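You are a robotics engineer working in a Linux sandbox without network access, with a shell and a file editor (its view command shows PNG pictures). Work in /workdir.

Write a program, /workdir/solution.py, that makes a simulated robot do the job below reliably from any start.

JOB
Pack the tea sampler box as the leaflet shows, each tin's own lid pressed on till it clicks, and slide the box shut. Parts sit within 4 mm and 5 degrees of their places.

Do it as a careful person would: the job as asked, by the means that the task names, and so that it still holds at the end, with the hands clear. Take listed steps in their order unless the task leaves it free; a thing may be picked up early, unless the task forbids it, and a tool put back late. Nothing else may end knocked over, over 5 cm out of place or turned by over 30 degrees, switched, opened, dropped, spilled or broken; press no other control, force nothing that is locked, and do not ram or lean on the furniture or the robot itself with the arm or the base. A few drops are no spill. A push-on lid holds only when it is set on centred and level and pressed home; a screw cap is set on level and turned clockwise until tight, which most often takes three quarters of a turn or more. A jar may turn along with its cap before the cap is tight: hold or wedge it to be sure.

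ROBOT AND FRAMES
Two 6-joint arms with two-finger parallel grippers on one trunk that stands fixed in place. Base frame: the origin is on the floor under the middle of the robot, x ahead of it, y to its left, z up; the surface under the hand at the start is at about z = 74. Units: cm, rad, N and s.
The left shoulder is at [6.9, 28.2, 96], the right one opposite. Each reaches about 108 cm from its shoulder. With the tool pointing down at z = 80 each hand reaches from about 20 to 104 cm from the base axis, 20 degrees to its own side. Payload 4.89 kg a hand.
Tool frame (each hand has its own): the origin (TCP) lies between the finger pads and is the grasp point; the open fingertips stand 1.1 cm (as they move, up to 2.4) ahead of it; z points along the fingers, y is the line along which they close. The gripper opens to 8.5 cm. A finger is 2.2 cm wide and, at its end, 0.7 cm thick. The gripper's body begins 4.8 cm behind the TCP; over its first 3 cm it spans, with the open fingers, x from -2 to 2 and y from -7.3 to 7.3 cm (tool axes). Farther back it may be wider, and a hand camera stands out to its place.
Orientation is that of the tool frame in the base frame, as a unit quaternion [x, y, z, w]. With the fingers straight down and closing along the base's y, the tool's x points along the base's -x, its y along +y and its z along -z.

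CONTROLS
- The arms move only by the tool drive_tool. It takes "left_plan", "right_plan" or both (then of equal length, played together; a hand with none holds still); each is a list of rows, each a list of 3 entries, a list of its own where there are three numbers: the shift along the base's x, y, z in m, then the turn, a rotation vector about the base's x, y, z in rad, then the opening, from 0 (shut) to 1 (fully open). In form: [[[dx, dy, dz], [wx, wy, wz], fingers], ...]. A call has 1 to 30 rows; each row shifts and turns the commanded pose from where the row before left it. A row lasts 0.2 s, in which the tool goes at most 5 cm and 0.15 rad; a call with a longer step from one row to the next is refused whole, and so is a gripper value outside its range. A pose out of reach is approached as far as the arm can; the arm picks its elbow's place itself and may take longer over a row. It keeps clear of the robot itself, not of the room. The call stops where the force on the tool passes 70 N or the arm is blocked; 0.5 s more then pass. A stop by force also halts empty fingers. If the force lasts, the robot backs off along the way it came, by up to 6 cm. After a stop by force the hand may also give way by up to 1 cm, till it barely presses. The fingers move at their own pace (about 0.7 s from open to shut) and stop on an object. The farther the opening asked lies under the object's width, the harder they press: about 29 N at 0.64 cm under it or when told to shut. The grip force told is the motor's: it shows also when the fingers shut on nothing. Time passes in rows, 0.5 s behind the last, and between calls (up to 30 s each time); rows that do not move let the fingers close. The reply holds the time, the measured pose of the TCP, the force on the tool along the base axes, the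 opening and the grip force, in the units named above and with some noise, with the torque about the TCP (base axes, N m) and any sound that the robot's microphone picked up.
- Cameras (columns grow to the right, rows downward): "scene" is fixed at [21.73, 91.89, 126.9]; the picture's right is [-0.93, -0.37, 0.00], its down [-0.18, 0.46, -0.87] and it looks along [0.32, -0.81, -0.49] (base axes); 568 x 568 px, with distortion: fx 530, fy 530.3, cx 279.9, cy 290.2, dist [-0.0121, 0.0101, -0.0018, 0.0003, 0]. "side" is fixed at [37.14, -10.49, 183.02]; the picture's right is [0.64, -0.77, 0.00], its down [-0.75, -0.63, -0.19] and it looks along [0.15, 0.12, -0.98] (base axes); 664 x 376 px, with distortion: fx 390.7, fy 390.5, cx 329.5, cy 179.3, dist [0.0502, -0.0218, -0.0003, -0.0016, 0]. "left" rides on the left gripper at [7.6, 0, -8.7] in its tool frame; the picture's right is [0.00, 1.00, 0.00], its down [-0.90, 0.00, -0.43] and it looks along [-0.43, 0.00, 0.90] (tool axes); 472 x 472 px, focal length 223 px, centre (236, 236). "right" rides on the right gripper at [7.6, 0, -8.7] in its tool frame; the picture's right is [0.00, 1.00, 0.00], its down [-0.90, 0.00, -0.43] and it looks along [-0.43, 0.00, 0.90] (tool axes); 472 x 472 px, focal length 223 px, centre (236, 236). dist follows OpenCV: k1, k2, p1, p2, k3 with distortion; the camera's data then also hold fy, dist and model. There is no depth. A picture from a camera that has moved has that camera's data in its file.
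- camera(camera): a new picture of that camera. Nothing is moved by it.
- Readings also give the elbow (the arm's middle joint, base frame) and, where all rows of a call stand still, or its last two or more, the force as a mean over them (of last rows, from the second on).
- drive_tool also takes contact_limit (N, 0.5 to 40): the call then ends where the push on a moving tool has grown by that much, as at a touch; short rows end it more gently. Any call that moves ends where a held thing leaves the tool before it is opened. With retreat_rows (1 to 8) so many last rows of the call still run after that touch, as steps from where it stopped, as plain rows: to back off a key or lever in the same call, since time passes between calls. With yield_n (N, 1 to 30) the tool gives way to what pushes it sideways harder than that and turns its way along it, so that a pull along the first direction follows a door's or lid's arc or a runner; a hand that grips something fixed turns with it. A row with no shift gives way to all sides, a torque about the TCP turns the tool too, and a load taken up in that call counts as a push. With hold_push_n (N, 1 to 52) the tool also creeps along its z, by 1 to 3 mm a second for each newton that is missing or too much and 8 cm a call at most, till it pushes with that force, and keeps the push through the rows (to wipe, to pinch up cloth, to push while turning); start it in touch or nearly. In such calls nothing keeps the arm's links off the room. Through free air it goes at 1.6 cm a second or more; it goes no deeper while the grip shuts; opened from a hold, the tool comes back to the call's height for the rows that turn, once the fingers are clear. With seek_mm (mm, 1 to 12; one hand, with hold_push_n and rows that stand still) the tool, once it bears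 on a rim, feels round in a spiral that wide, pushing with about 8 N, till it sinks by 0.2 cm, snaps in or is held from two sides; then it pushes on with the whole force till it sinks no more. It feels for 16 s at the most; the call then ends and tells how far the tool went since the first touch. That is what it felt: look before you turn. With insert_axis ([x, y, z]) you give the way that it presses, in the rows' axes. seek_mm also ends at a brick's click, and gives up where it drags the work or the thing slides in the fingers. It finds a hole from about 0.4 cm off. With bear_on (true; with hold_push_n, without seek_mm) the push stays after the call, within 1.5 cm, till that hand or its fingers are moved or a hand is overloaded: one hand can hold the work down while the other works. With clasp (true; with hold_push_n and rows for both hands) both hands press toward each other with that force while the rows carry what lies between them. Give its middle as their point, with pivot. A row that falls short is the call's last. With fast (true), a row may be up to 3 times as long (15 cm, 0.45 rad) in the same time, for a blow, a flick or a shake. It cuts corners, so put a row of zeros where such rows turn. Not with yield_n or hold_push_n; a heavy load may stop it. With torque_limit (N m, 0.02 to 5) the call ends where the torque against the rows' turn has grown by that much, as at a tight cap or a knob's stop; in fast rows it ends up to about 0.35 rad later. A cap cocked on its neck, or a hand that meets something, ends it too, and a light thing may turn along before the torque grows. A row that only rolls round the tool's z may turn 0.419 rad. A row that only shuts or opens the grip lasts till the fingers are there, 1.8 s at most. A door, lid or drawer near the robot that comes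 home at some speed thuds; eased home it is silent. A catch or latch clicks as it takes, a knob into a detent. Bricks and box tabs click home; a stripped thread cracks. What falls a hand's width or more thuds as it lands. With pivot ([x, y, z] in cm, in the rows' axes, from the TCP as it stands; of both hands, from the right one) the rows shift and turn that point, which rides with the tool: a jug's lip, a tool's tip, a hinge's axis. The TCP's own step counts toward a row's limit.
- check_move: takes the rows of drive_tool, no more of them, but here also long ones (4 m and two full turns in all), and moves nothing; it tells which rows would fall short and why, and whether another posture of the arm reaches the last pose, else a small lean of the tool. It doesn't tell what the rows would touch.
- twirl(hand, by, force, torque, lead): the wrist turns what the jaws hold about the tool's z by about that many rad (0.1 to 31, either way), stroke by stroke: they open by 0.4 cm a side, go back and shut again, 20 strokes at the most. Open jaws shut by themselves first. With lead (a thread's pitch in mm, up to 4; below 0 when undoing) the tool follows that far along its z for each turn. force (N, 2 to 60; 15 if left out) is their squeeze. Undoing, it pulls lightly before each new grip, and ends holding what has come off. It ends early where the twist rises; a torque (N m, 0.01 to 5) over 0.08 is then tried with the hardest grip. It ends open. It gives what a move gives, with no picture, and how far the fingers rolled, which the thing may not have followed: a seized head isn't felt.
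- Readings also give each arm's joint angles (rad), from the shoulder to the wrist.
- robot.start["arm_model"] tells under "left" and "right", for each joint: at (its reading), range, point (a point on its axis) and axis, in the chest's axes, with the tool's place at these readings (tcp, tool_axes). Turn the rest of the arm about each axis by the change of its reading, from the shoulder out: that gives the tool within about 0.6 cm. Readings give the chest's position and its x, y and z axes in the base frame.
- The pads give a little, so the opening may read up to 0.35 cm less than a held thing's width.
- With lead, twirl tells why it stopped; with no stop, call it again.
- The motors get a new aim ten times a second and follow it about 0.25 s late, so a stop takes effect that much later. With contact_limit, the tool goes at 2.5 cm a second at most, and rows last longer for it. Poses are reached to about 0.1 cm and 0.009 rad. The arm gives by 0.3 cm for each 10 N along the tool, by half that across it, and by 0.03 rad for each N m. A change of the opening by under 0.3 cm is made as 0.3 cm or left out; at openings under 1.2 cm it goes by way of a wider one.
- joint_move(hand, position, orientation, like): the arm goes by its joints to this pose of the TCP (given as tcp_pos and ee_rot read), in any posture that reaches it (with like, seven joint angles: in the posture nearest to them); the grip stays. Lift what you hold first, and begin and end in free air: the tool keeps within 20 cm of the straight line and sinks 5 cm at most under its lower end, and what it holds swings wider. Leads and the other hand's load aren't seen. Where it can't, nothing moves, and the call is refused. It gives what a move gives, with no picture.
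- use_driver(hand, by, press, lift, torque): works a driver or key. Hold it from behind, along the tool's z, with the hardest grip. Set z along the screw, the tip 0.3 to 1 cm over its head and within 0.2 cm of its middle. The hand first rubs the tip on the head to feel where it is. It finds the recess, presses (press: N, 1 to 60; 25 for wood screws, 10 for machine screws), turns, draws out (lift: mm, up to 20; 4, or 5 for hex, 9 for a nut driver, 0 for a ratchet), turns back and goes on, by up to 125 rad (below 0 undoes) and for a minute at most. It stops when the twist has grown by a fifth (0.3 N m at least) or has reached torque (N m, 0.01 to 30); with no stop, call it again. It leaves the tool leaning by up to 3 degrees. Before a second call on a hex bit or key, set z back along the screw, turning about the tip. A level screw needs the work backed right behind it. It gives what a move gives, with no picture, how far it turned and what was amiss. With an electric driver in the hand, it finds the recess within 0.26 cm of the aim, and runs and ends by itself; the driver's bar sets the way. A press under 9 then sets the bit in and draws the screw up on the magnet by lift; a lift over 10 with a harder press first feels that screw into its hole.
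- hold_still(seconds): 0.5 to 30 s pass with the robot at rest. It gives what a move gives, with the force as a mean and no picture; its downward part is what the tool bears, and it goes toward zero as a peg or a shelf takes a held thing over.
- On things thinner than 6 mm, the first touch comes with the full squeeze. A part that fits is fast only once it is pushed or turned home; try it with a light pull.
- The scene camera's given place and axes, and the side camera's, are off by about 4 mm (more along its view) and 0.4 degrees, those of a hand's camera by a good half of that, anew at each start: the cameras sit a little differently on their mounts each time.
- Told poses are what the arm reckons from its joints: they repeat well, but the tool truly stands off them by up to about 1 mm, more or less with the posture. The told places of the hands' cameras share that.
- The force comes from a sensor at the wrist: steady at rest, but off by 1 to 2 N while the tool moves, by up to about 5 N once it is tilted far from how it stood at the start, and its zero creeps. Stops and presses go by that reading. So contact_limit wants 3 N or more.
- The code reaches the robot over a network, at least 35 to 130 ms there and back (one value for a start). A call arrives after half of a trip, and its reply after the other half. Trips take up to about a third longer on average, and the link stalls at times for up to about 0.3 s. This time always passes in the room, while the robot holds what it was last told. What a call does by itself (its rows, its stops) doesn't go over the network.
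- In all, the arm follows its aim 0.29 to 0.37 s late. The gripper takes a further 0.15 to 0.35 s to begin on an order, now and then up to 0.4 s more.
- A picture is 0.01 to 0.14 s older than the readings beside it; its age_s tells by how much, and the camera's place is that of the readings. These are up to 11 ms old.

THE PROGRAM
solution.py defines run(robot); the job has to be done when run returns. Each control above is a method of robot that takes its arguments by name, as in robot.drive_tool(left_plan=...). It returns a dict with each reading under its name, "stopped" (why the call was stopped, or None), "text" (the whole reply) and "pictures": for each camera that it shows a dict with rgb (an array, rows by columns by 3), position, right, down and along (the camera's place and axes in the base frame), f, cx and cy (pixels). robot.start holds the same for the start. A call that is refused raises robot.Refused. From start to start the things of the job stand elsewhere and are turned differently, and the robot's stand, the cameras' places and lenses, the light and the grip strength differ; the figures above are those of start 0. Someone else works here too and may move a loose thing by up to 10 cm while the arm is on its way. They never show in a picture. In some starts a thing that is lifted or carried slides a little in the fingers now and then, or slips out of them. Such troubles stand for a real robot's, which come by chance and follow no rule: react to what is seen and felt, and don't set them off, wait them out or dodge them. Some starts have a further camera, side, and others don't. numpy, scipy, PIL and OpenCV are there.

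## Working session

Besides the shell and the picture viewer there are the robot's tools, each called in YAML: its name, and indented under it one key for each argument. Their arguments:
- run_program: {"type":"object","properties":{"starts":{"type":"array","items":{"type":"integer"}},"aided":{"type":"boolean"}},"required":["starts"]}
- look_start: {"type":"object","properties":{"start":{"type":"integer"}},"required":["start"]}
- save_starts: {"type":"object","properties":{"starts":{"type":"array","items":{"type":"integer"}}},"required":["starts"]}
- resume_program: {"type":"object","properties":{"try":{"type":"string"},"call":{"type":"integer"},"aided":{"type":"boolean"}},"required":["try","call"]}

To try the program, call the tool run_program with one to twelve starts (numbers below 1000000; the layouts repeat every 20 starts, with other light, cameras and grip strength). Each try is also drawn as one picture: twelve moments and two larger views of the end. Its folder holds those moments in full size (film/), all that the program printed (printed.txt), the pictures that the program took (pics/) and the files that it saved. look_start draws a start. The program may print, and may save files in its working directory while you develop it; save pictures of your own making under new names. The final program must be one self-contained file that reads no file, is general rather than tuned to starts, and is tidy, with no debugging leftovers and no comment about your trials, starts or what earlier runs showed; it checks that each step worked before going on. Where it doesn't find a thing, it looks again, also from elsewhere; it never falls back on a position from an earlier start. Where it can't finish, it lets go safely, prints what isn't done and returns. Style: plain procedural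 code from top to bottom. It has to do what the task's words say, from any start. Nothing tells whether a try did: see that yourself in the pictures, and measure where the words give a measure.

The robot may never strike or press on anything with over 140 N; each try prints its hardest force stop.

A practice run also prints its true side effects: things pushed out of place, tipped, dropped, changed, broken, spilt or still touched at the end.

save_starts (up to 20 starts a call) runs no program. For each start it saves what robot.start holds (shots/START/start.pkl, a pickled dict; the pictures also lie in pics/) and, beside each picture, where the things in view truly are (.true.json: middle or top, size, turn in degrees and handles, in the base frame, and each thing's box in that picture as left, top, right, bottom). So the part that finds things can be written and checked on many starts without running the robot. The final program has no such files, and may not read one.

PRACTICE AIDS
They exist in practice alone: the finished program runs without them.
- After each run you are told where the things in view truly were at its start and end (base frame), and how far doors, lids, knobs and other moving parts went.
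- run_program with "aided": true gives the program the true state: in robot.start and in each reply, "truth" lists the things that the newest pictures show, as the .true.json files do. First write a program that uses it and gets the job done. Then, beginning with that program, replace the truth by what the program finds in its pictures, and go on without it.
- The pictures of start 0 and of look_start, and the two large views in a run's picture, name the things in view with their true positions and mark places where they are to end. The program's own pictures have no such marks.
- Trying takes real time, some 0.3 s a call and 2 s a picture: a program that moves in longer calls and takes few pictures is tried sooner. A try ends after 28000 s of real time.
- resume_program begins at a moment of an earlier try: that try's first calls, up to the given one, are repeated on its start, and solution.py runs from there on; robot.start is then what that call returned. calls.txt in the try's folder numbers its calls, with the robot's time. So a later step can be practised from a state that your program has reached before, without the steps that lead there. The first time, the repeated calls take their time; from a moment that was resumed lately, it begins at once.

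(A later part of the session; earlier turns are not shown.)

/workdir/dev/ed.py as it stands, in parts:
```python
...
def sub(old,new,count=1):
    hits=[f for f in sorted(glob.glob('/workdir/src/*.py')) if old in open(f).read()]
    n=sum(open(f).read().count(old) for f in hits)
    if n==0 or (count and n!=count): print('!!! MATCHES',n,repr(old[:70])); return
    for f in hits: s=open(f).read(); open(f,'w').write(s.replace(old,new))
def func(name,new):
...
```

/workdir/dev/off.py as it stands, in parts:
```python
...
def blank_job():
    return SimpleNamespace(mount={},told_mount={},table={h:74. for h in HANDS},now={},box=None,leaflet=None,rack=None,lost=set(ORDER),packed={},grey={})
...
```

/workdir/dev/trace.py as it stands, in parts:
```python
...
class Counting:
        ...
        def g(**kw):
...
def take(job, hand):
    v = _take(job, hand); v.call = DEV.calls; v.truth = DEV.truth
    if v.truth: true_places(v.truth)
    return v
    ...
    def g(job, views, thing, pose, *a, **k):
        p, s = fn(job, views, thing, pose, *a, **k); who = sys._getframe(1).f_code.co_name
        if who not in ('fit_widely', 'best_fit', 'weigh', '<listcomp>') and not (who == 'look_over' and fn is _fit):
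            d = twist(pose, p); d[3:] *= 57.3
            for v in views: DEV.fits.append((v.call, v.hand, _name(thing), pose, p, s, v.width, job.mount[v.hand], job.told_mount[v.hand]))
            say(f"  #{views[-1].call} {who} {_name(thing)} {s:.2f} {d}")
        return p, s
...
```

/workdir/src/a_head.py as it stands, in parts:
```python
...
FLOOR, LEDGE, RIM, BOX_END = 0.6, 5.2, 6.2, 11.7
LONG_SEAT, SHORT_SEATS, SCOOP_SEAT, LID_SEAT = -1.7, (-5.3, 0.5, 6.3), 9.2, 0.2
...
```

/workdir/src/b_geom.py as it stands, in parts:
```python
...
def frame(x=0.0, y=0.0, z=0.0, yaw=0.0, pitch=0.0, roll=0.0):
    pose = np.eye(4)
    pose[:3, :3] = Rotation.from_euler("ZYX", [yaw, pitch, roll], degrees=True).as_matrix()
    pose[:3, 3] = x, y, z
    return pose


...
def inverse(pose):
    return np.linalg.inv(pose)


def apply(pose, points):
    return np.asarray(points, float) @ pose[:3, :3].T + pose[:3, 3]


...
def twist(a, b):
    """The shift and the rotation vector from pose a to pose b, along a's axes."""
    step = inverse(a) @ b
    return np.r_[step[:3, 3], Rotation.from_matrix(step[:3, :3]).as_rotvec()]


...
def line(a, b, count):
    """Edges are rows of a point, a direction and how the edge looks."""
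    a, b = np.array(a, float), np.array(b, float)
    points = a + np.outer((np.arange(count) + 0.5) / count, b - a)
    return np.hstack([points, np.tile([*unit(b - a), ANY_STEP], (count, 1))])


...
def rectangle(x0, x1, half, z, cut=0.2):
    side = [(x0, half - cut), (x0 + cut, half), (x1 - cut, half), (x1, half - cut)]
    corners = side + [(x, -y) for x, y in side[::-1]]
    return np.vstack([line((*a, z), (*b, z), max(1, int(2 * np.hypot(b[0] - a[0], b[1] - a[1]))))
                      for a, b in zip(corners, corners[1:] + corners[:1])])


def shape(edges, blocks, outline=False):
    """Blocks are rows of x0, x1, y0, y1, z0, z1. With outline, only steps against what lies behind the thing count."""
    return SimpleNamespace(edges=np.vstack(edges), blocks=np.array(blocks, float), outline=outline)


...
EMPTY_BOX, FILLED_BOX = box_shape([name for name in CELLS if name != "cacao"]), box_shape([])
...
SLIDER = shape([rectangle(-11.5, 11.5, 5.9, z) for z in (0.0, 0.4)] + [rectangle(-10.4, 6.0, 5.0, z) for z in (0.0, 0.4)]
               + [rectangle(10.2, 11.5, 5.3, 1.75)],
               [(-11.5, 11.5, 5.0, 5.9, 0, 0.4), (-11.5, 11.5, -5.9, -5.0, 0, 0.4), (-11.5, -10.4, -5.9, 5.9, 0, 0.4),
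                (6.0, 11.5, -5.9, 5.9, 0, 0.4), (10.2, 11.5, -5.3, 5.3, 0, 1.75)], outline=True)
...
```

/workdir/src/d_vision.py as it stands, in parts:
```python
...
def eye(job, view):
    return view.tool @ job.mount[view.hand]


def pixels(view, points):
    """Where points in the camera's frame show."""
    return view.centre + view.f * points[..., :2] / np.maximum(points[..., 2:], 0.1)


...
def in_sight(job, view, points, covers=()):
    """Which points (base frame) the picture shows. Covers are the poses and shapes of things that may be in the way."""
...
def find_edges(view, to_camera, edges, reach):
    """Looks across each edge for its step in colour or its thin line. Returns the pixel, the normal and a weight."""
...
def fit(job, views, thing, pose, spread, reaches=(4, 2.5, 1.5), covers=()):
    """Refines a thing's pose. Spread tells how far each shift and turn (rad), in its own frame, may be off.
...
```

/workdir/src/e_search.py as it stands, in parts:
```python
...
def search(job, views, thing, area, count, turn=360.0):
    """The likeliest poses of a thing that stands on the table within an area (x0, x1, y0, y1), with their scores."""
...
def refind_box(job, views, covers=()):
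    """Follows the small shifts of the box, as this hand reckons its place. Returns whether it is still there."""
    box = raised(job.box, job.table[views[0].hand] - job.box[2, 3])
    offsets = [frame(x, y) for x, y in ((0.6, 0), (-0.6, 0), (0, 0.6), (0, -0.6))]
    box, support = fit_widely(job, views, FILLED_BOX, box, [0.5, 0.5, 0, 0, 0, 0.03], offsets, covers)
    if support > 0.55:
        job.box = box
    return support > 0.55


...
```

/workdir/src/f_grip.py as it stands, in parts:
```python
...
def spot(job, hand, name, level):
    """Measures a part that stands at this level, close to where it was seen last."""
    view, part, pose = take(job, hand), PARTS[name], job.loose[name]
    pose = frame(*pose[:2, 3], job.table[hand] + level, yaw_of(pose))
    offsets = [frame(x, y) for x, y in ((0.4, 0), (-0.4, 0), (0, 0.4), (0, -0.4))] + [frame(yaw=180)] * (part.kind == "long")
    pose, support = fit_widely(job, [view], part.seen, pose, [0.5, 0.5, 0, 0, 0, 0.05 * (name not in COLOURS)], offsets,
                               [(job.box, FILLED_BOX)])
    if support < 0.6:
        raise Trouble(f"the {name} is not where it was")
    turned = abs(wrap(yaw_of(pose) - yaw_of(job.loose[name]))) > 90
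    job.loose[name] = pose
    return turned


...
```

View /workdir/runs/061_start210/film.png

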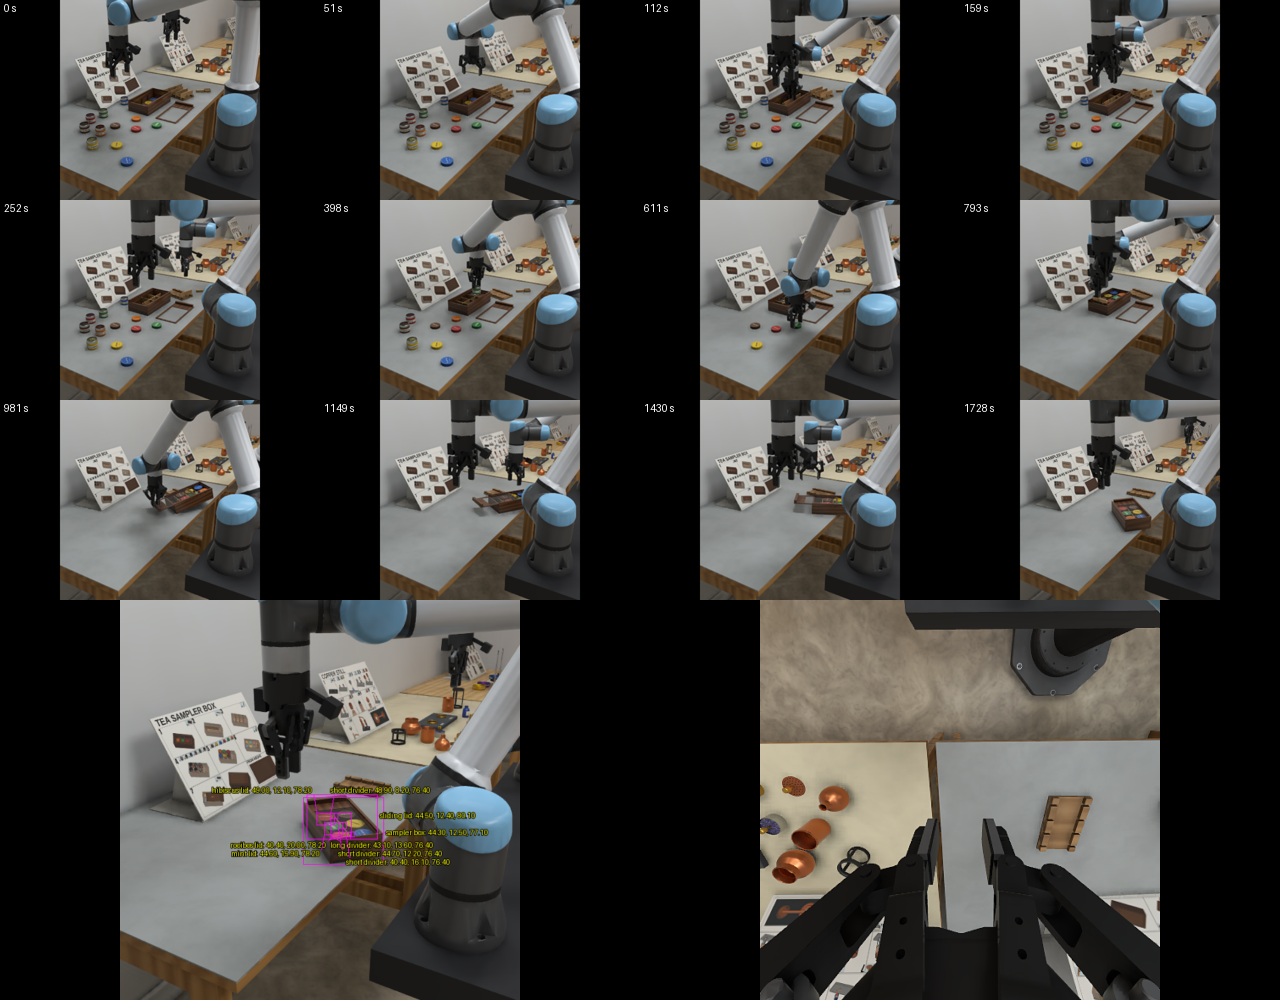

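```bash
cd /workdir; for f in runs/0[4-6]*/log.txt; do l=$(grep "look_over SLIDER" $f | head -1 | cut -c1-90); [ -n "$l" ] && echo "$(dirname $f | cut -d/ -f2) $l | $(grep -o 'sliding lid ([^)]*)' $f | head -1) | $(grep -B8 -m1 'look_over SLIDER' $f | grep 'lim 10.0' | tail -1 | grep -o 'box.*' | cut -c1-70)"; done > /tmp/lids.txt; wc -l /tmp/lids.txt; sort -k5,5 /tmp/lids.txt | head -70 | cut -c1-200
```

```text
38 /tmp/lids.txt
061_start211   #554 look_over SLIDER 0.62 [-0.08  0.06 -0.01 -0.69  0.01 -0.25] | sliding lid (0.00 0.09 z6.1 t0 y0) | box[9.96 0.17 8.14] F[-0.4 -2.5  0.5] w2.68 row 25 (right hand): TOUCH
061_start214   #569 look_over SLIDER 0.66 [-0.08  0.   -0.07  0.05 -0.17 -0.  ] | sliding lid (-0.10 -0.01 z6.1 t0 y0) | box[10.    0.2   8.05] F[ 1.  -3.5  1.7] w2.68 row 25 (right hand): TO
061_start210   #570 look_over SLIDER 0.67 [-0.43 -0.04 -0.06 -0.01  0.11  0.02] | sliding lid (-0.00 0.01 z6.1 t0 y1) | box[10.32  0.28  7.97] F[ 0.2 10.7  3.3] w1.86 row 25 (left hand): TOU
043_start58   #671 look_over SLIDER 0.73 [-0.07 -0.09  0.09 -0.13  0.97 -0.01] | sliding lid (-0.10 -0.00 z6.1 t0 y0) | box[10.01 -0.21  8.1 ] F[-0.3  0.9  0.6] w2.64 row 25 (left hand): TOU
050_start67   #592 look_over SLIDER 0.73 [-0.1   0.    0.15 -0.12  1.05 -0.15] | sliding lid (-0.09 0.09 z6.1 t0 y0) | box[10.12 -0.01  8.09] F[-1.  -1.5  0.1] w2.65 row 25 (right hand): TO
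050_start71   #500 look_over SLIDER 0.73 [-0.13 -0.05  0.12 -0.53  0.45 -0.25] | sliding lid (-0.10 -0.10 z6.1 t0 y0) | box[10.07 -0.04  8.06] F[-1.2 -1.8  0.4] w2.62 row 25 (right hand): TO
050_start81   #616 look_over SLIDER 0.73 [-0.07  0.    0.18 -0.28  1.37  0.01] | sliding lid (-0.01 -0.05 z6.1 t0 y0) | box[10.08 -0.19  8.66] F[-0.2  0.   0.8] w2.6 row 25 (right hand): TOU
054_start202   #551 look_over SLIDER 0.73 [-0.09 -0.05  0.17  0.03  1.15 -0.04] | sliding lid (-0.10 -0.10 z6.1 t0 y0) | box[ 9.98 -0.32  8.16] F[ 0.2 -0.2  0.9] w2.64 row 25 (right hand): TO
054_start41   #655 look_over SLIDER 0.73 [-0.06  0.06  0.16  0.2   1.46  0.1 ] | sliding lid (0.02 0.04 z6.1 t0 y0) | box[10.18 -0.04  8.53] F[ 0.  -1.3  0.5] w2.64 row 25 (right hand): TO
054_start94   #499 look_over SLIDER 0.73 [-0.09  0.02 -0.   -0.3  -0.19 -0.23] | sliding lid (-0.00 -0.02 z6.1 t0 y0) | box[10.09  0.12  8.3 ] F[ 0.9 -2.2  1.4] w2.65 row 25 (right hand): TO
043_start53   #1227 look_over SLIDER 0.76 [-0.05  0.09  0.17 -0.49  1.57  0.15] | sliding lid (-0.00 0.10 z6.1 t0 y0) | box[10.    0.17  8.06] F[ 0.9 -2.6  0.5] w2.69 row 25 (right hand): TO
054_start96   #699 look_over SLIDER 0.76 [-0.12 -0.11  0.18 -0.14  0.78 -0.09] | sliding lid (0.00 -0.10 z6.1 t0 y0) | box[10.   -0.08  8.13] F[ 0.4 -1.9  0. ] w2.65 row 25 (right hand): TO
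054_start97   #597 look_over SLIDER 0.76 [-0.08 -0.08  0.17  0.09  1.36 -0.07] | sliding lid (-0.00 -0.10 z6.1 t0 y0) | box[10.11  0.33  8.13] F[-0.2  0.3  0.6] w2.63 row 25 (right hand): TO
061_start207   #594 look_over SLIDER 0.76 [-0.1   0.05  0.12 -0.35  1.16 -0.02] | sliding lid (-0.08 0.08 z6.1 t0 y0) | box[9.92 0.07 7.98] F[ 0.  -0.2  1.2] w2.59 row 25 (right hand): TOUCH
061_start215   #572 look_over SLIDER 0.76 [-0.12  0.06  0.13 -0.66  0.72 -0.12] | sliding lid (-0.09 0.09 z6.1 t0 y0) | box[10.    0.21  8.13] F[ 0.2 -0.9  0.3] w2.67 row 25 (right hand): TO
043_start56   #848 look_over SLIDER 0.77 [-0.11  0.07  0.14 -0.1   0.9   0.04] | sliding lid (-0.00 0.10 z6.1 t0 y0) | box[10.02  0.39  8.19] F[-0.5 -3.9  0.7] w2.73 row 25 (right hand): TO
050_start77   #551 look_over SLIDER 0.77 [-0.1  -0.04  0.15 -0.26  1.23  0.07] | sliding lid (-0.00 -0.10 z6.1 t0 y0) | box[9.97 0.03 8.16] F[-0.8 -0.8  0.3] w2.64 row 25 (right hand): TOUCH
061_start206   #803 look_over SLIDER 0.77 [-0.04  0.06  0.18 -0.17  1.63 -0.08] | sliding lid (-0.10 0.10 z6.1 t0 y0) | box[10.35  0.06  7.82] F[-2.5 -5.6  1.8] w2.2 row 25 (right hand): TOU
043_start59   #721 look_over SLIDER 0.78 [-0.07  0.06  0.18  0.05  1.36 -0.08] | sliding lid (-0.09 0.09 z6.1 t0 y0) | box[10.07  0.13  8.22] F[ 0.2 -1.5  0.8] w2.65 row 25 (right hand): TO
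050_start79   #549 look_over SLIDER 0.78 [-0.09  0.02  0.2   0.15  1.15  0.06] | sliding lid (-0.00 -0.02 z6.1 t0 y0) | box[ 9.88 -0.05  8.03] F[ 0.3 -2.4  0.1] w2.68 row 25 (right hand): TO
050_start90   #601 look_over SLIDER 0.79 [-0.1  -0.    0.15  0.08  1.19 -0.08] | sliding lid (0.00 -0.09 z6.1 t0 y0) | box[10.41 -0.07  8.14] F[ 0.  10.2  1.6] w1.73 row 25 (left hand): TOU
061_start212   #493 look_over SLIDER 0.79 [-0.09  0.03  0.19  0.02  1.22 -0.07] | sliding lid (0.01 0.07 z6.1 t0 y0) | box[10.16 -0.01  7.9 ] F[ 1.9 -6.2  1.2] w2.24 row 25 (right hand): TO
054_start200   #580 look_over SLIDER 0.80 [-0.07 -0.05  0.14 -0.08  1.58 -0.02] | sliding lid (-0.00 -0.00 z6.1 t0 y0) | box[10.02 -0.03  8.15] F[ 0.3 -0.6 -0.7] w2.69 row 25 (right hand): TO
054_start98   #506 look_over SLIDER 0.80 [-0.06  0.06  0.15  0.    1.49 -0.04] | sliding lid (0.00 0.10 z6.1 t0 y0) | box[10.08  0.08  8.18] F[-0.4  2.8  0.5] w2.68 row 25 (left hand): TOU
050_start91   #510 look_over SLIDER 0.81 [-0.09  0.06  0.15 -0.28  1.23  0.04] | sliding lid (-0.00 -0.01 z6.1 t0 y0) | box[10.29  0.01  8.04] F[ 0.  -5.8  1.6] w2.24 row 25 (right hand): TO
050_start93   #498 look_over SLIDER 0.81 [-0.04  0.05  0.17  0.11  1.69 -0.01] | sliding lid (-0.00 0.01 z6.1 t0 y0) | box[10.09  0.25  8.21] F[-0.7 -1.6  0.1] w2.64 row 25 (right hand): TO
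054_start203   #542 look_over SLIDER 0.81 [-0.08  0.08  0.17 -0.18  1.29  0.08] | sliding lid (-0.10 -0.00 z6.1 t0 y0) | box[10.11 -0.06  8.01] F[-0.7 -1.  -0.6] w2.63 row 25 (right hand): TO
061_start216   #568 look_over SLIDER 0.81 [-0.09  0.06  0.14 -0.16  1.31 -0.03] | sliding lid (-0.00 0.10 z6.1 t0 y0) | box[9.97 0.09 8.13] F[ 0.5 -1.7  0.9] w2.63 row 25 (right hand): TOUCH
050_start87   #541 look_over SLIDER 0.82 [-0.09 -0.08  0.17  0.04  1.18  0.01] | sliding lid (-0.01 -0.11 z6.1 t0 y0) | box[10.04 -0.22  8.24] F[ 0.3 -2.5  0.8] w2.68 row 25 (right hand): TO
054_start99   #625 look_over SLIDER 0.82 [-0.13  0.02  0.18 -0.5   0.7  -0.04] | sliding lid (-0.00 -0.02 z6.1 t0 y0) | box[9.93 0.02 8.  ] F[ 1.  -3.3  1.9] w2.66 row 25 (right hand): TOUCH
061_start208   #693 look_over SLIDER 0.82 [-0.09  0.03  0.15  0.23  1.26  0.04] | sliding lid (-0.01 0.07 z6.1 t0 y0) | box[ 9.82 -0.21  8.18] F[3.3 9.1 0.6] w2.85  
061_start209   #489 look_over SLIDER 0.82 [-0.05 -0.03  0.19 -0.21  1.59 -0.07] | sliding lid (-0.00 0.01 z6.1 t0 y0) | box[ 9.97 -0.17  8.01] F[-0.3 -1.2  1.3] w2.67 row 25 (right hand): TO
061_start213   #552 look_over SLIDER 0.82 [-0.05  0.05  0.18 -0.03  1.51  0.06] | sliding lid (-0.10 0.00 z6.1 t0 y0) | box[10.13  0.18  8.01] F[-0.5 -2.2  0.2] w2.62 row 25 (right hand): TO
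050_start92   #544 look_over SLIDER 0.83 [-0.11 -0.02  0.15 -0.26  1.   -0.01] | sliding lid (-0.00 -0.03 z6.1 t0 y0) | box[10.08  0.03  7.94] F[ 0.8 -0.3  0.1] w2.62 row 25 (right hand): TO
054_start95   #514 look_over SLIDER 0.83 [-0.08 -0.03  0.19  0.03  1.31  0.08] | sliding lid (-0.01 -0.11 z6.1 t0 y0) | box[ 9.99 -0.14  7.99] F[ 0.7 -2.8  0.8] w2.66 row 25 (right hand): TO
061_start205   #625 look_over SLIDER 0.84 [-0.09  0.08  0.16  0.07  1.19  0.06] | sliding lid (-0.00 -0.00 z6.1 t0 y0) | box[10.08  0.05  8.55] F[ 0.5 -1.4  0.2] w2.63 row 25 (right hand): TO
050_start68   #515 look_over SLIDER 0.86 [-0.11 -0.07  0.15  0.27  0.97  0.02] | sliding lid (0.02 -0.03 z6.1 t0 y0) | box[10.04  0.04  8.06] F[0.1 3.3 1. ] w2.68 row 25 (left hand): TOUCH 
054_start204   #501 look_over SLIDER 0.87 [-0.11  0.1   0.15  0.34  0.93 -0.01] | sliding lid (-0.00 0.02 z6.1 t0 y0) | box[10.16  0.16  8.25] F[-0.2  1.2 -0.1] w2.65 row 25 (left hand): TOU
```

```bash
cd /workdir; python3 dev/show.py 061_start210 567,570 1.3 2>&1 | tail -3; cat dev/show.py | head -30
```

```text
# show.py run call[,call...] [scale] : pictures with the fitted shapes
exec(open('/workdir/dev/off.py').read())
d=glob.glob(f'/workdir/runs/{sys.argv[1]}*')[0]; F=pickle.load(open(d+'/fits.pkl','rb')) if os.path.exists(d+'/fits.pkl') else []
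sc=float(sys.argv[3]) if len(sys.argv)>3 else 1.5
crop=tuple(map(int,sys.argv[4].split(','))) if len(sys.argv)>4 else (66,40,406,380)
ims=[]
cams=[int(l.split()[0]) for l in open(d+'/calls.txt') if l.strip().endswith('camera')]
files=sorted((f for f in glob.glob(d+'/pics/*.png') if not os.path.basename(f).startswith('000')),key=lambda f:int(os.path.basename(f).split('_')[0]))
PIC=dict(zip(cams[::-1],files[::-1]))
for c in map(int,sys.argv[2].split(',')):
    f=PIC[c]; h=f[:-4].split('_')[-1]; p=json.load(open(f[:-4]+'.json')); p['rgb']=cv2.imread(f)[:,:,::-1]
    L=[x for x in F if x[0]==c]; best={}
    for x in L:
        if x[2] in globals() and (x[2] not in best or x[5]>best[x[2]][5]): best[x[2]]=x
    job=blank_job(); job.told_mount[h]=L[0][8] if L else np.eye(4); job.mount[h]=L[0][7] if L else np.eye(4); job.now={h+'_gripper_width':L[0][6] if L else 8}
    job.robot=SimpleNamespace(camera=lambda camera:{'pictures':{h:p}}); v=take(job,h); v.rgb=p['rgb'].astype(np.float32)
    im=draw(job,v,[(globals()[k],x[4]) for k,x in best.items()],sc,crop); cv2.putText(im,str(c),(4,16),0,.55,(0,0,255),2); ims.append(im)
sheet(ims,min(len(ims),int(os.environ.get('COLS',3))))
```

```bash
cd /workdir; python3 dev/show.py 061_start210 567,570 2.0 40,40,440,400 2>&1 | tail -3
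```

```text
(no output)
```

View /workdir/v/a.png

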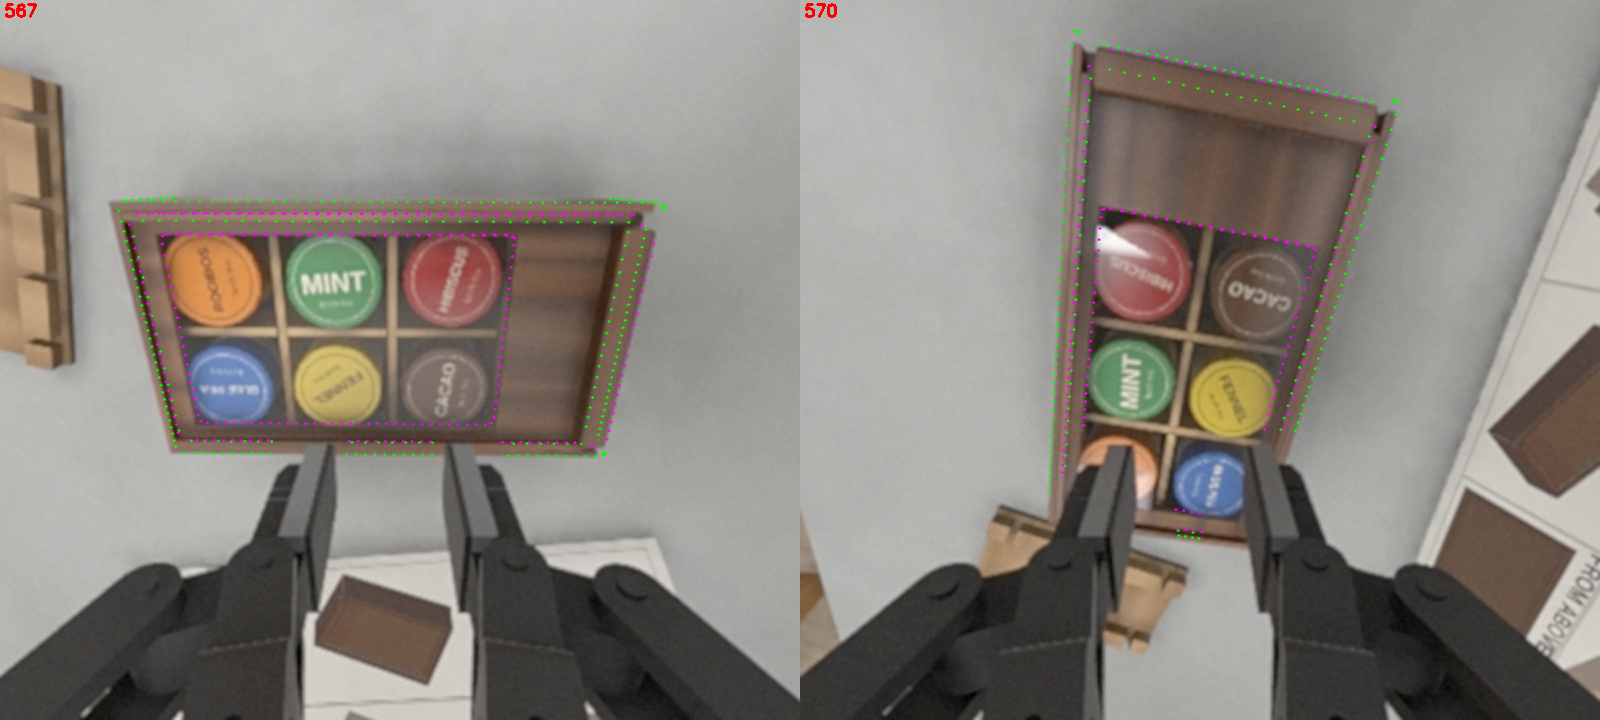

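```bash
cd /workdir; cat dev/off.py | head -40; cat dev/ed.py; cat > dev/lids.py <<'E'
exec(open('/workdir/dev/off.py').read())
def load(d):
    F=pickle.load(open(d+'/fits.pkl','rb'))
    log=open(d+'/log.txt').read()
    import re
    m=re.search(r'#(\d+) look_over SLIDER',log)
    if not m: return None
    c=int(m.group(1))
    cams=[int(l.split()[0]) for l in open(d+'/calls.txt') if l.strip().endswith('camera')]
    files=sorted((f for f in glob.glob(d+'/pics/*.png') if not os.path.basename(f).startswith('000')),key=lambda f:int(os.path.basename(f).split('_')[0]))
    PIC=dict(zip(cams[::-1],files[::-1]))
    i=cams.index(c); views=[]; job=blank_job()
    for k in cams[i-1:i+1]:
        f=PIC[k]; h=f[:-4].split('_')[-1]; p=json.load(open(f[:-4]+'.json')); p['rgb']=cv2.imread(f)[:,:,::-1]
        L=[x for x in F if x[0]==k]
        job.told_mount[h]=L[0][8]; job.mount[h]=L[0][7]; job.now={h+'_gripper_width':L[0][6]}
        job.robot=SimpleNamespace(camera=lambda camera:{'pictures':{h:p}}); views.append(take(job,h))
    b=[x for x in L if x[2]=='FILLED_BOX'][0]; s=[x for x in L if x[2]=='SLIDER'][0]
    job.box=b[4]; job.table[h]=b[4][2,3]
    return job,views,b,s
DATA=[(d,load(d)) for d in sorted(glob.glob('/workdir/runs/0[4-9]*')) if os.path.exists(d+'/fits.pkl') and os.path.exists(d+'/log.txt')]
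DATA=[(d,x) for d,x in DATA if x]
E
cat > /tmp/l1.py <<'E'
exec(open('/workdir/dev/lids.py').read())
print(len(DATA))
for d,(job,views,b,s) in DATA:
    lid=s[4]; box=b[4]
    out=[]
    for x in np.arange(-0.8,0.81,0.2):
        p,sup=fit(job,views,FILLED_BOX,box@frame(x),[0.5,0.5,0,0,0,0.03],(3,2,1.5),[(box@frame(x+.2,0,LEDGE),SLIDER)])
        out.append((round(twist(box,p)[0],1)+0,round(sup,2)))
    print(d[-12:],'first',round(twist(box,b[3])[0],2),sorted(set(out),key=lambda t:-t[1])[:5])
E
python3 /tmp/l1.py
```

```text
# offline helpers: load the sources and turn saved pictures into views
import glob,pickle,json,sys,os
exec(''.join(open(f).read() for f in sorted(glob.glob('/workdir/src/*.py'))))
def blank_job():
    return SimpleNamespace(mount={},told_mount={},table={h:74. for h in HANDS},now={},box=None,leaflet=None,rack=None,lost=set(ORDER),packed={},grey={})
def pkl_view(job,f):
    p,r,t=pickle.load(open(f,'rb')); h='left' if '_left' in f else 'right'
    job.now=r
    if h not in job.mount:
        job.told_mount[h]=inverse(tool_pose(job,h))@camera_pose(p); job.mount[h]=job.told_mount[h].copy()
    job.robot=SimpleNamespace(camera=lambda camera:{'pictures':{h:p}})
    v=take(job,h); v.truth=t; return v
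def tpose(t,z=74.): return frame(t['centre'][0],t['centre'][1],z,t['yaw'])
def draw(job,view,items,scale=2,crop=None,gam=0.7):
    im=(255*(np.clip(view.rgb[:,:,::-1],0,255)/255)**gam).astype(np.uint8); x0,y0,x1,y1=crop or (0,0,472,400)
    im=cv2.resize(im[y0:y1,x0:x1],None,fx=scale,fy=scale,interpolation=cv2.INTER_CUBIC)
    for k,(th,pose) in enumerate(items):
        e=edges_in_sight(job,view,th,pose)
        for a in (pixels(view,apply(inverse(eye(job,view))@pose,e[:,:3]))-[x0,y0]+.5)*scale-.5:
            cv2.circle(im,(int(a[0]*4),int(a[1]*4)),3,[(0,255,0),(255,0,255),(255,255,0),(0,0,255)][k%4],-1,cv2.LINE_AA,2)
    return im
def sheet(ims,cols,out='/workdir/v/a.png'):
    H=max(i.shape[0] for i in ims);W=max(i.shape[1] for i in ims)
    ims=[cv2.copyMakeBorder(i,0,H-i.shape[0],0,W-i.shape[1],0) for i in ims]
    while len(ims)%cols: ims.append(np.zeros_like(ims[0]))
    cv2.imwrite(out,np.vstack([np.hstack(ims[i:i+cols]) for i in range(0,len(ims),cols)]))
def survey_views(d):
    job=blank_job(); V=[pkl_view(job,f'{d}/ov_{h}{k}.pkl') for h in HANDS for k in range(3)]
    for h in HANDS: calibrate_on_fingers(job,h,[v for v in V if v.hand==h])
    T={}
    for v in V:
        for t in v.truth: T[(t['name'],tuple(t['centre']))]=t
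    return job,V,list(T.values())
DIRS=sorted(glob.glob('/workdir/runs/00[456]_start*'),key=lambda d:d[-2:])
np.set_printoptions(linewidth=200,precision=3,suppress=True)
def run_views(run):
    """job, function call->view, fits"""
    d=glob.glob(f'/workdir/runs/{run}*')[0]; F=pickle.load(open(d+'/fits.pkl','rb'))
    cams=[int(l.split()[0]) for l in open(d+'/calls.txt') if l.strip().endswith('camera')]
    files=sorted((f for f in glob.glob(d+'/pics/*.png') if not os.path.basename(f).startswith('000')),key=lambda f:int(os.path.basename(f).split('_')[0]))
import glob,sys
def sub(old,new,count=1):
    hits=[f for f in sorted(glob.glob('/workdir/src/*.py')) if old in open(f).read()]
    n=sum(open(f).read().count(old) for f in hits)
    if n==0 or (count and n!=count): print('!!! MATCHES',n,repr(old[:70])); return
    for f in hits: s=open(f).read(); open(f,'w').write(s.replace(old,new))
def func(name,new):
    import re
    for f in sorted(glob.glob('/workdir/src/*.py')):
        s=open(f).read(); m=re.search(r'^def '+name+r'\(.*?(?=^\S|\Z)',s,re.S|re.M)
        if m:
            m=re.search(r'^def '+name+r'\(.*?\n(?=\n\n|\Z)',s,re.S|re.M)
            open(f,'w').write(s[:m.start()]+(new.strip('\n')+'\n' if new else '')+s[m.end()+(0 if new else 2):]); return
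    print('!!! NO FUNC',name)
38
/043_start53 first 0.06 [(np.float64(0.0), 0.97), (np.float64(0.4), 0.89), (np.float64(-0.4), 0.78), (np.float64(0.5), 0.78), (np.float64(0.7), 0.77)]
/043_start56 first -0.04 [(np.float64(0.0), 0.98), (np.float64(0.0), 0.97), (np.float64(0.4), 0.89), (np.float64(0.7), 0.83), (np.float64(-0.4), 0.81)]
/043_start58 first 0.0 [(np.float64(0.0), 0.96), (np.float64(0.4), 0.88), (np.float64(0.4), 0.87), (np.float64(0.8), 0.8), (np.float64(-0.4), 0.8)]
/043_start59 first -0.17 [(np.float64(0.0), 0.97), (np.float64(0.4), 0.89), (np.float64(0.7), 0.81), (np.float64(-0.4), 0.78)]
/050_start67 first -0.05 [(np.float64(0.0), 0.92), (np.float64(0.4), 0.85), (np.float64(0.7), 0.79), (np.float64(-0.4), 0.76), (np.float64(-0.4), 0.75)]
/050_start68 first -0.08 [(np.float64(0.0), 0.96), (np.float64(0.4), 0.89), (np.float64(0.7), 0.81), (np.float64(-0.4), 0.8), (np.float64(-0.7), 0.74)]
/050_start71 first -0.04 [(np.float64(0.0), 0.93), (np.float64(0.0), 0.92), (np.float64(0.4), 0.84), (np.float64(0.7), 0.82), (np.float64(-0.4), 0.8)]
/050_start77 first 0.01 [(np.float64(0.0), 0.95), (np.float64(0.0), 0.94), (np.float64(0.4), 0.85), (np.float64(0.7), 0.79), (np.float64(-0.4), 0.78)]
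/050_start79 first 0.04 [(np.float64(0.0), 0.93), (np.float64(0.4), 0.85), (np.float64(0.7), 0.79), (np.float64(-0.4), 0.77), (np.float64(-0.4), 0.76)]
/050_start81 first 0.03 [(np.float64(0.0), 0.96), (np.float64(0.0), 0.95), (np.float64(0.3), 0.88), (np.float64(0.3), 0.87), (np.float64(-0.4), 0.75)]
/050_start87 first -0.14 [(np.float64(0.0), 0.95), (np.float64(0.4), 0.87), (np.float64(0.7), 0.81), (np.float64(-0.4), 0.79), (np.float64(-0.4), 0.78)]
/050_start90 first 0.3 [(np.float64(0.0), 0.98), (np.float64(0.4), 0.88), (np.float64(-0.4), 0.83), (np.float64(0.7), 0.82), (np.float64(-0.9), 0.76)]
/050_start91 first 0.04 [(np.float64(0.0), 0.96), (np.float64(0.0), 0.95), (np.float64(0.4), 0.87), (np.float64(0.7), 0.82), (np.float64(-0.4), 0.8)]
/050_start92 first -0.07 [(np.float64(0.0), 0.94), (np.float64(0.4), 0.83), (np.float64(-0.4), 0.78), (np.float64(0.7), 0.78), (np.float64(-0.4), 0.77)]
/050_start93 first -0.09 [(np.float64(0.0), 0.96), (np.float64(0.4), 0.89), (np.float64(0.7), 0.79), (np.float64(-0.4), 0.79), (np.float64(0.5), 0.77)]
054_start200 first -0.1 [(np.float64(0.0), 0.96), (np.float64(0.0), 0.95), (np.float64(0.4), 0.87), (np.float64(0.7), 0.83), (np.float64(-0.4), 0.81)]
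054_start202 first -0.03 [(np.float64(0.0), 0.94), (np.float64(0.4), 0.86), (np.float64(0.4), 0.85), (np.float64(0.7), 0.81), (np.float64(-0.4), 0.79)]
054_start203 first 0.08 [(np.float64(0.0), 0.97), (np.float64(0.4), 0.88), (np.float64(0.7), 0.83), (np.float64(-0.4), 0.79), (np.float64(-0.8), 0.77)]
054_start204 first -0.1 [(np.float64(0.0), 0.98), (np.float64(0.4), 0.9), (np.float64(-0.4), 0.85), (np.float64(0.7), 0.81), (np.float64(-0.6), 0.76)]
/054_start41 first -0.04 [(np.float64(0.0), 0.96), (np.float64(0.0), 0.95), (np.float64(0.4), 0.88), (np.float64(0.4), 0.84), (np.float64(-0.4), 0.77)]
/054_start94 first 0.02 [(np.float64(0.0), 0.93), (np.float64(0.4), 0.85), (np.float64(0.7), 0.8), (np.float64(-0.4), 0.78), (np.float64(-0.7), 0.72)]
/054_start95 first 0.01 [(np.float64(0.0), 0.95), (np.float64(0.4), 0.87), (np.float64(0.7), 0.81), (np.float64(-0.4), 0.81), (np.float64(-0.7), 0.76)]
/054_start96 first -0.02 [(np.float64(0.0), 0.91), (np.float64(0.4), 0.83), (np.float64(0.4), 0.82), (np.float64(0.7), 0.77), (np.float64(-0.4), 0.76)]
/054_start97 first 0.08 [(np.float64(0.0), 0.94), (np.float64(0.4), 0.85), (np.float64(0.4), 0.84), (np.float64(0.7), 0.78), (np.float64(-0.4), 0.77)]
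/054_start98 first -0.06 [(np.float64(0.0), 0.98), (np.float64(0.4), 0.89), (np.float64(-0.4), 0.82), (np.float64(0.7), 0.82), (np.float64(-0.4), 0.81)]
/054_start99 first -0.06 [(np.float64(0.0), 0.92), (np.float64(0.4), 0.83), (np.float64(0.4), 0.82), (np.float64(0.7), 0.78), (np.float64(-0.4), 0.77)]
061_start205 first -0.02 [(np.float64(0.0), 0.99), (np.float64(0.0), 0.98), (np.float64(0.4), 0.91), (np.float64(-0.4), 0.85), (np.float64(-0.4), 0.84)]
061_start206 first 0.09 [(np.float64(0.0), 0.97), (np.float64(0.4), 0.88), (np.float64(-0.4), 0.79), (np.float64(-0.4), 0.78), (np.float64(0.5), 0.78)]
061_start207 first -0.01 [(np.float64(0.0), 0.96), (np.float64(0.4), 0.89), (np.float64(0.4), 0.88), (np.float64(0.7), 0.83), (np.float64(-0.4), 0.79)]
061_start208 first -0.49 [(np.float64(0.0), 0.97), (np.float64(0.4), 0.87), (np.float64(0.7), 0.83), (np.float64(-0.4), 0.8), (np.float64(-0.9), 0.77)]
061_start209 first 0.04 [(np.float64(0.0), 0.93), (np.float64(0.4), 0.84), (np.float64(-0.4), 0.75), (np.float64(0.7), 0.74), (np.float64(-0.8), 0.65)]
061_start210 first -0.08 [(np.float64(-0.4), 0.97), (np.float64(-0.4), 0.96), (np.float64(0.0), 0.89), (np.float64(0.0), 0.88), (np.float64(-0.8), 0.8)]
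061_start211 first 0.0 [(np.float64(0.0), 0.95), (np.float64(0.4), 0.87), (np.float64(-0.4), 0.8), (np.float64(0.7), 0.8), (np.float64(-0.4), 0.79)]
061_start212 first 0.2 [(np.float64(0.0), 0.88), (np.float64(0.4), 0.8), (np.float64(0.4), 0.79), (np.float64(0.7), 0.75), (np.float64(-0.4), 0.73)]
061_start213 first -0.08 [(np.float64(0.0), 0.97), (np.float64(0.4), 0.9), (np.float64(-0.4), 0.78), (np.float64(0.5), 0.77), (np.float64(0.7), 0.77)]
061_start214 first -0.03 [(np.float64(0.0), 0.98), (np.float64(0.4), 0.89), (np.float64(0.4), 0.88), (np.float64(0.7), 0.82), (np.float64(-0.4), 0.8)]
061_start215 first 0.02 [(np.float64(0.0), 0.97), (np.float64(0.4), 0.89), (np.float64(0.4), 0.88), (np.float64(0.7), 0.83), (np.float64(-0.4), 0.81)]
061_start216 first -0.01 [(np.float64(0.0), 0.97), (np.float64(0.4), 0.88), (np.float64(-0.4), 0.82), (np.float64(0.7), 0.82), (np.float64(-0.4), 0.81)]
```

```bash
cd /workdir; cat > /tmp/l2.py <<'E'
exec(open('/workdir/dev/off.py').read())
import re
res=[]
for d in sorted(glob.glob('/workdir/runs/061*'))[int(sys.argv[1])::2]:
    F=pickle.load(open(d+'/fits.pkl','rb'))
    cams=[int(l.split()[0]) for l in open(d+'/calls.txt') if l.strip().endswith('camera')]
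    files=sorted((f for f in glob.glob(d+'/pics/*.png') if not os.path.basename(f).startswith('000')),key=lambda f:int(os.path.basename(f).split('_')[0]))
    PIC=dict(zip(cams[::-1],files[::-1]))
    groups={}
    for x in F:
        if x[2]=='FILLED_BOX': groups.setdefault(x[4].tobytes(),[]).append(x)
    for G in groups.values():
        if len(G)>2 or G[0][5]<0.55: continue
        job=blank_job(); views=[]
        for x in G:
            f=PIC[x[0]]; h=x[1]; p=json.load(open(f[:-4]+'.json')); p['rgb']=cv2.imread(f)[:,:,::-1]
            job.told_mount[h]=x[8]; job.mount[h]=x[7]; job.now={h+'_gripper_width':x[6]}
            job.robot=SimpleNamespace(camera=lambda camera:{'pictures':{h:p}}); views.append(take(job,h))
        oth=[x for x in F if x[0]==G[-1][0] and x[2] in ('TIN','CAP','LONG','SHORT','SCOOP','SLIDER')]
        covers=[(x[4],globals()[x[2]]) for x in oth[:1]]
        box=G[0][4]; right,wrong=0,(0,None)
        for o in [(0,0),(.4,0),(-.4,0),(.8,0),(-.8,0),(0,.4),(0,-.4),(0,.8),(0,-.8)]:
            p,s=fit(job,views,FILLED_BOX,box@frame(*o),[0.5,0.5,0,0,0,0.03],(5,3,1.5),covers)
            t=twist(box,p)
            if np.hypot(*t[:2])<0.15: right=max(right,s)
            elif s>wrong[0]: wrong=(s,t[:2].round(2))
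        res.append((right-wrong[0],right,wrong[1],len(G),d[-3:],G[-1][0],oth[0][2] if oth else ''))
res.sort(key=lambda r:r[0])
print(len(res),np.percentile([r[0] for r in res],[1,5,25,50]).round(3))
for r in res[:12]: print(f'{r[0]:.3f} {r[1]:.2f}',*r[2:])
E
python3 /tmp/l2.py 0 > /tmp/o0 & python3 /tmp/l2.py 1 > /tmp/o1; wait; cat /tmp/o0 /tmp/o1
```

```text
221 [0.002 0.034 0.104 0.171]
-0.019 0.88 [0.  0.8] 1 207 343 CAP
0.000 1.00 [ 0.78 -0.  ] 1 207 74 LONG
0.000 1.00 [ 0.8 -0. ] 1 215 64 LONG
0.010 0.99 [0.8 0. ] 1 209 64 LONG
0.018 0.96 [ 0.37 -0.  ] 2 215 203 TIN
0.021 1.00 [0.97 0.  ] 1 205 292 CAP
0.023 1.00 [0.97 0.01] 1 207 307 CAP
0.023 1.00 [1. 0.] 1 211 347 CAP
0.028 1.00 [ 0.8 -0. ] 1 205 63 LONG
0.028 1.00 [ 0.8 -0. ] 1 213 63 LONG
0.030 0.91 [-0.   -0.43] 1 215 319 CAP
0.034 1.00 [1.03 0.  ] 1 215 294 CAP
228 [-0.025  0.024  0.085  0.159]
-0.110 0.86 [-0.37 -0.  ] 2 210 570 SLIDER
-0.068 0.63 [0.03 0.23] 2 210 802 
-0.032 0.69 [-0.26  0.  ] 2 210 956 SLIDER
-0.006 0.58 [-0.23 -0.  ] 2 210 588 
0.000 1.00 [ 0.8 -0. ] 1 216 63 LONG
0.007 0.87 [-0.   -0.44] 1 216 382 CAP
0.008 0.95 [ 0.39 -0.  ] 2 208 516 CAP
0.016 1.00 [0.79 0.  ] 1 212 62 LONG
0.018 0.95 [0.38 0.  ] 2 208 482 CAP
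0.022 1.00 [0.98 0.  ] 1 214 353 CAP
0.023 1.00 [ 1.01 -0.  ] 1 210 385 CAP
0.024 1.00 [ 0.97 -0.  ] 1 208 498 CAP
```

```bash
cd /workdir; python3 - <<'E'
exec(open('dev/ed.py').read())
func('fit_widely','''
def fit_widely(job, views, thing, pose, spread, offsets, covers=(), head_start=0.08):
    """The best of several fits that begin at these offsets from the pose; the pose itself is given a head start."""
    trials = [fit(job, views, thing, pose @ offset, spread, (5, 3, 1.5), covers) for offset in [np.eye(4), *offsets]]
    return max(trials, key=lambda trial: trial[1] + head_start * (trial is trials[0]))
''')
sub("[0.5, 0.5, 0, 0, 0, 0.03], offsets, covers)","[0.5, 0.5, 0, 0, 0, 0.03], offsets, covers, 0.04)")
E
cat > /tmp/l3.py <<'E'
exec(open('/workdir/dev/lids.py').read())
# per-edge-line offsets with the lid at its true seat
lines={'win near x=6':((6,-4.5,.4),(6,4.5,.4),0),'win near low':((6,-4.5,0),(6,4.5,0),0),'win far':((-10.4,-4.5,.4),(-10.4,4.5,.4),0),'win side':((-10,5,.4),(5.5,5,.4),1),'win side-':((-10,-5,.4),(5.5,-5,.4),1),
'bar in':((10.2,-5,1.75),(10.2,5,1.75),0),'bar foot':((10.2,-5,.4),(10.2,5,.4),0),'bar out':((11.5,-5,1.75),(11.5,5,1.75),0),'bar end':((10.3,5.3,1.75),(11.4,5.3,1.75),1),'bar end-':((10.3,-5.3,1.75),(11.4,-5.3,1.75),1)}
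for n,(a,b,ax) in lines.items():
    A=[];B=[];W=[]
    for d,(job,views,bb,s) in DATA:
        if '210' in d: continue
        pose=bb[4]@frame(LID_SEAT-.04,0,LEDGE)
        for v in views:
            e=line(a,b,20); e=e[in_sight(job,v,apply(pose,e[:,:3]),[(bb[4],FILLED_BOX),(pose,SLIDER)])]
            if len(e)<8: continue
            tc=inverse(eye(job,v))@pose
            at,nor,w=find_edges(v,tc,e,3)
            P=lambda s:((pixels(v,apply(tc,e[:,:3]+s))-at)*nor).sum(1)
            m=P(np.zeros(3)); g=np.c_[(P(np.eye(3)[ax]*.01)-m)/.01,(P(np.eye(3)[2]*.01)-m)/.01]
            A.append(g.mean(0));B.append(-np.median(m));W.append(w.mean())
    A,B,W=map(np.array,(A,B,W))
    if len(A)<3: print(n,'unseen'); continue
    x=np.linalg.lstsq(np.vstack([A,np.eye(2)*2]),np.r_[B,0,0],rcond=None)[0]
    print(f'{n:14s} n={len(A)} strength {W.mean():.2f} shift,dz={x.round(2)} resid px {np.std(A@x-B):.2f} raw {np.sqrt(np.mean(B**2)):.2f}')
E
python3 /tmp/l3.py
```

```text
win near x=6   n=74 strength 0.96 shift,dz=[-0.03  0.02] resid px 0.33 raw 0.41
win near low   n=74 strength 0.96 shift,dz=[-0.03  0.4 ] resid px 0.37 raw 0.91
win far        n=44 strength 0.99 shift,dz=[0.02 0.07] resid px 0.19 raw 0.25
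win side       n=74 strength 0.76 shift,dz=[-0.02 -0.08] resid px 0.55 raw 0.72
win side-      n=74 strength 0.85 shift,dz=[ 0.05 -0.03] resid px 0.58 raw 0.78
bar in         n=67 strength 0.99 shift,dz=[-0.04 -0.09] resid px 0.41 raw 0.89
bar foot       n=67 strength 0.65 shift,dz=[ 0.16 -0.4 ] resid px 0.58 raw 1.18
bar out        n=67 strength 1.00 shift,dz=[-0.05 -0.03] resid px 0.19 raw 0.76
bar end        n=67 strength 0.94 shift,dz=[ 0.09 -0.01] resid px 0.73 raw 1.15
bar end-       n=67 strength 0.96 shift,dz=[-0.08 -0.09] resid px 0.67 raw 1.12
```

```bash
cd /workdir; cat > /tmp/l4.py <<'E'
exec(open('/workdir/dev/lids.py').read())
T=shape([rectangle(-10.4, 6.0, 5.0, 0.4), rectangle(10.15, 11.45, 5.35, 1.7)], SLIDER.blocks)
R=[];Q=[]
for d,(job,views,bb,s) in DATA:
    job.box=bb[3]; refind_box(job,views,[(job.box@frame(.2,0,LEDGE),SLIDER)])
    seat=job.box@frame(LID_SEAT,0,LEDGE); offs=[frame(.3),frame(-.3),frame(y=.4),frame(y=-.4),frame(z=.5)]
    p,sup=fit_widely(job,views,T,seat,[.3,.3,.1,.01,.01,.03],offs,[(job.box,FILLED_BOX)])
    t=twist(seat,p); R.append([sup,*t[:3],*np.degrees(t[3:])])
    q=[]
    for x in (.4,.8,1.3,2,5):
        p,sup=fit_widely(job,views,T,seat@frame(-x),[.3,.3,.1,.01,.01,.03],offs,[(job.box,FILLED_BOX)]); q+=[sup,twist(seat@frame(-x),p)[0]]
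    Q.append(q)
for X in (R,Q):
  X=np.array(X); print(X.mean(0).round(2),X.min(0).round(2),X.max(0).round(2),sep='\n')
E
python3 /tmp/l4.py
```

```text
[ 0.82 -0.05  0.01  0.01 -0.06 -0.02 -0.04]
[ 0.67 -0.12 -0.09 -0.07 -0.91 -0.52 -0.23]
[0.9  0.03 0.1  0.05 0.51 0.38 0.11]
[ 0.82  0.35  0.79  0.68  0.57  0.17  0.51  0.11  0.49 -0.15]
[ 0.67  0.28  0.56 -0.03  0.44  0.02  0.37 -0.04  0.35 -0.53]
[0.91 0.41 0.89 0.77 0.68 0.32 0.61 0.48 0.61 0.18]
```

```bash
cd /workdir; sed -i 's/^T=shape.*/T=shape([line((x, -4.8, z), (x, 4.8, z), 20) for x, z in ((-10.4, 0.4), (6.0, 0.4), (10.15, 1.7), (11.45, 1.7))] + [mirrored(line((-10, 5, 0.4), (5.5, 5, 0.4), 6))], SLIDER.blocks)/' /tmp/l4.py; python3 /tmp/l4.py
```

```text
[ 0.93 -0.05  0.01  0.01  0.05  0.03 -0.01]
[ 0.8  -0.12 -0.09 -0.05 -0.27 -0.64 -0.17]
[ 0.99 -0.    0.14  0.07  0.38  0.49  0.24]
[ 0.93  0.35  0.88  0.7   0.52  0.19  0.42  0.16  0.46 -0.14]
[ 0.77  0.28  0.49 -0.06  0.37  0.05  0.3  -0.03  0.27 -0.54]
[0.99 0.39 0.99 0.77 0.71 0.5  0.59 0.46 0.55 0.22]
```

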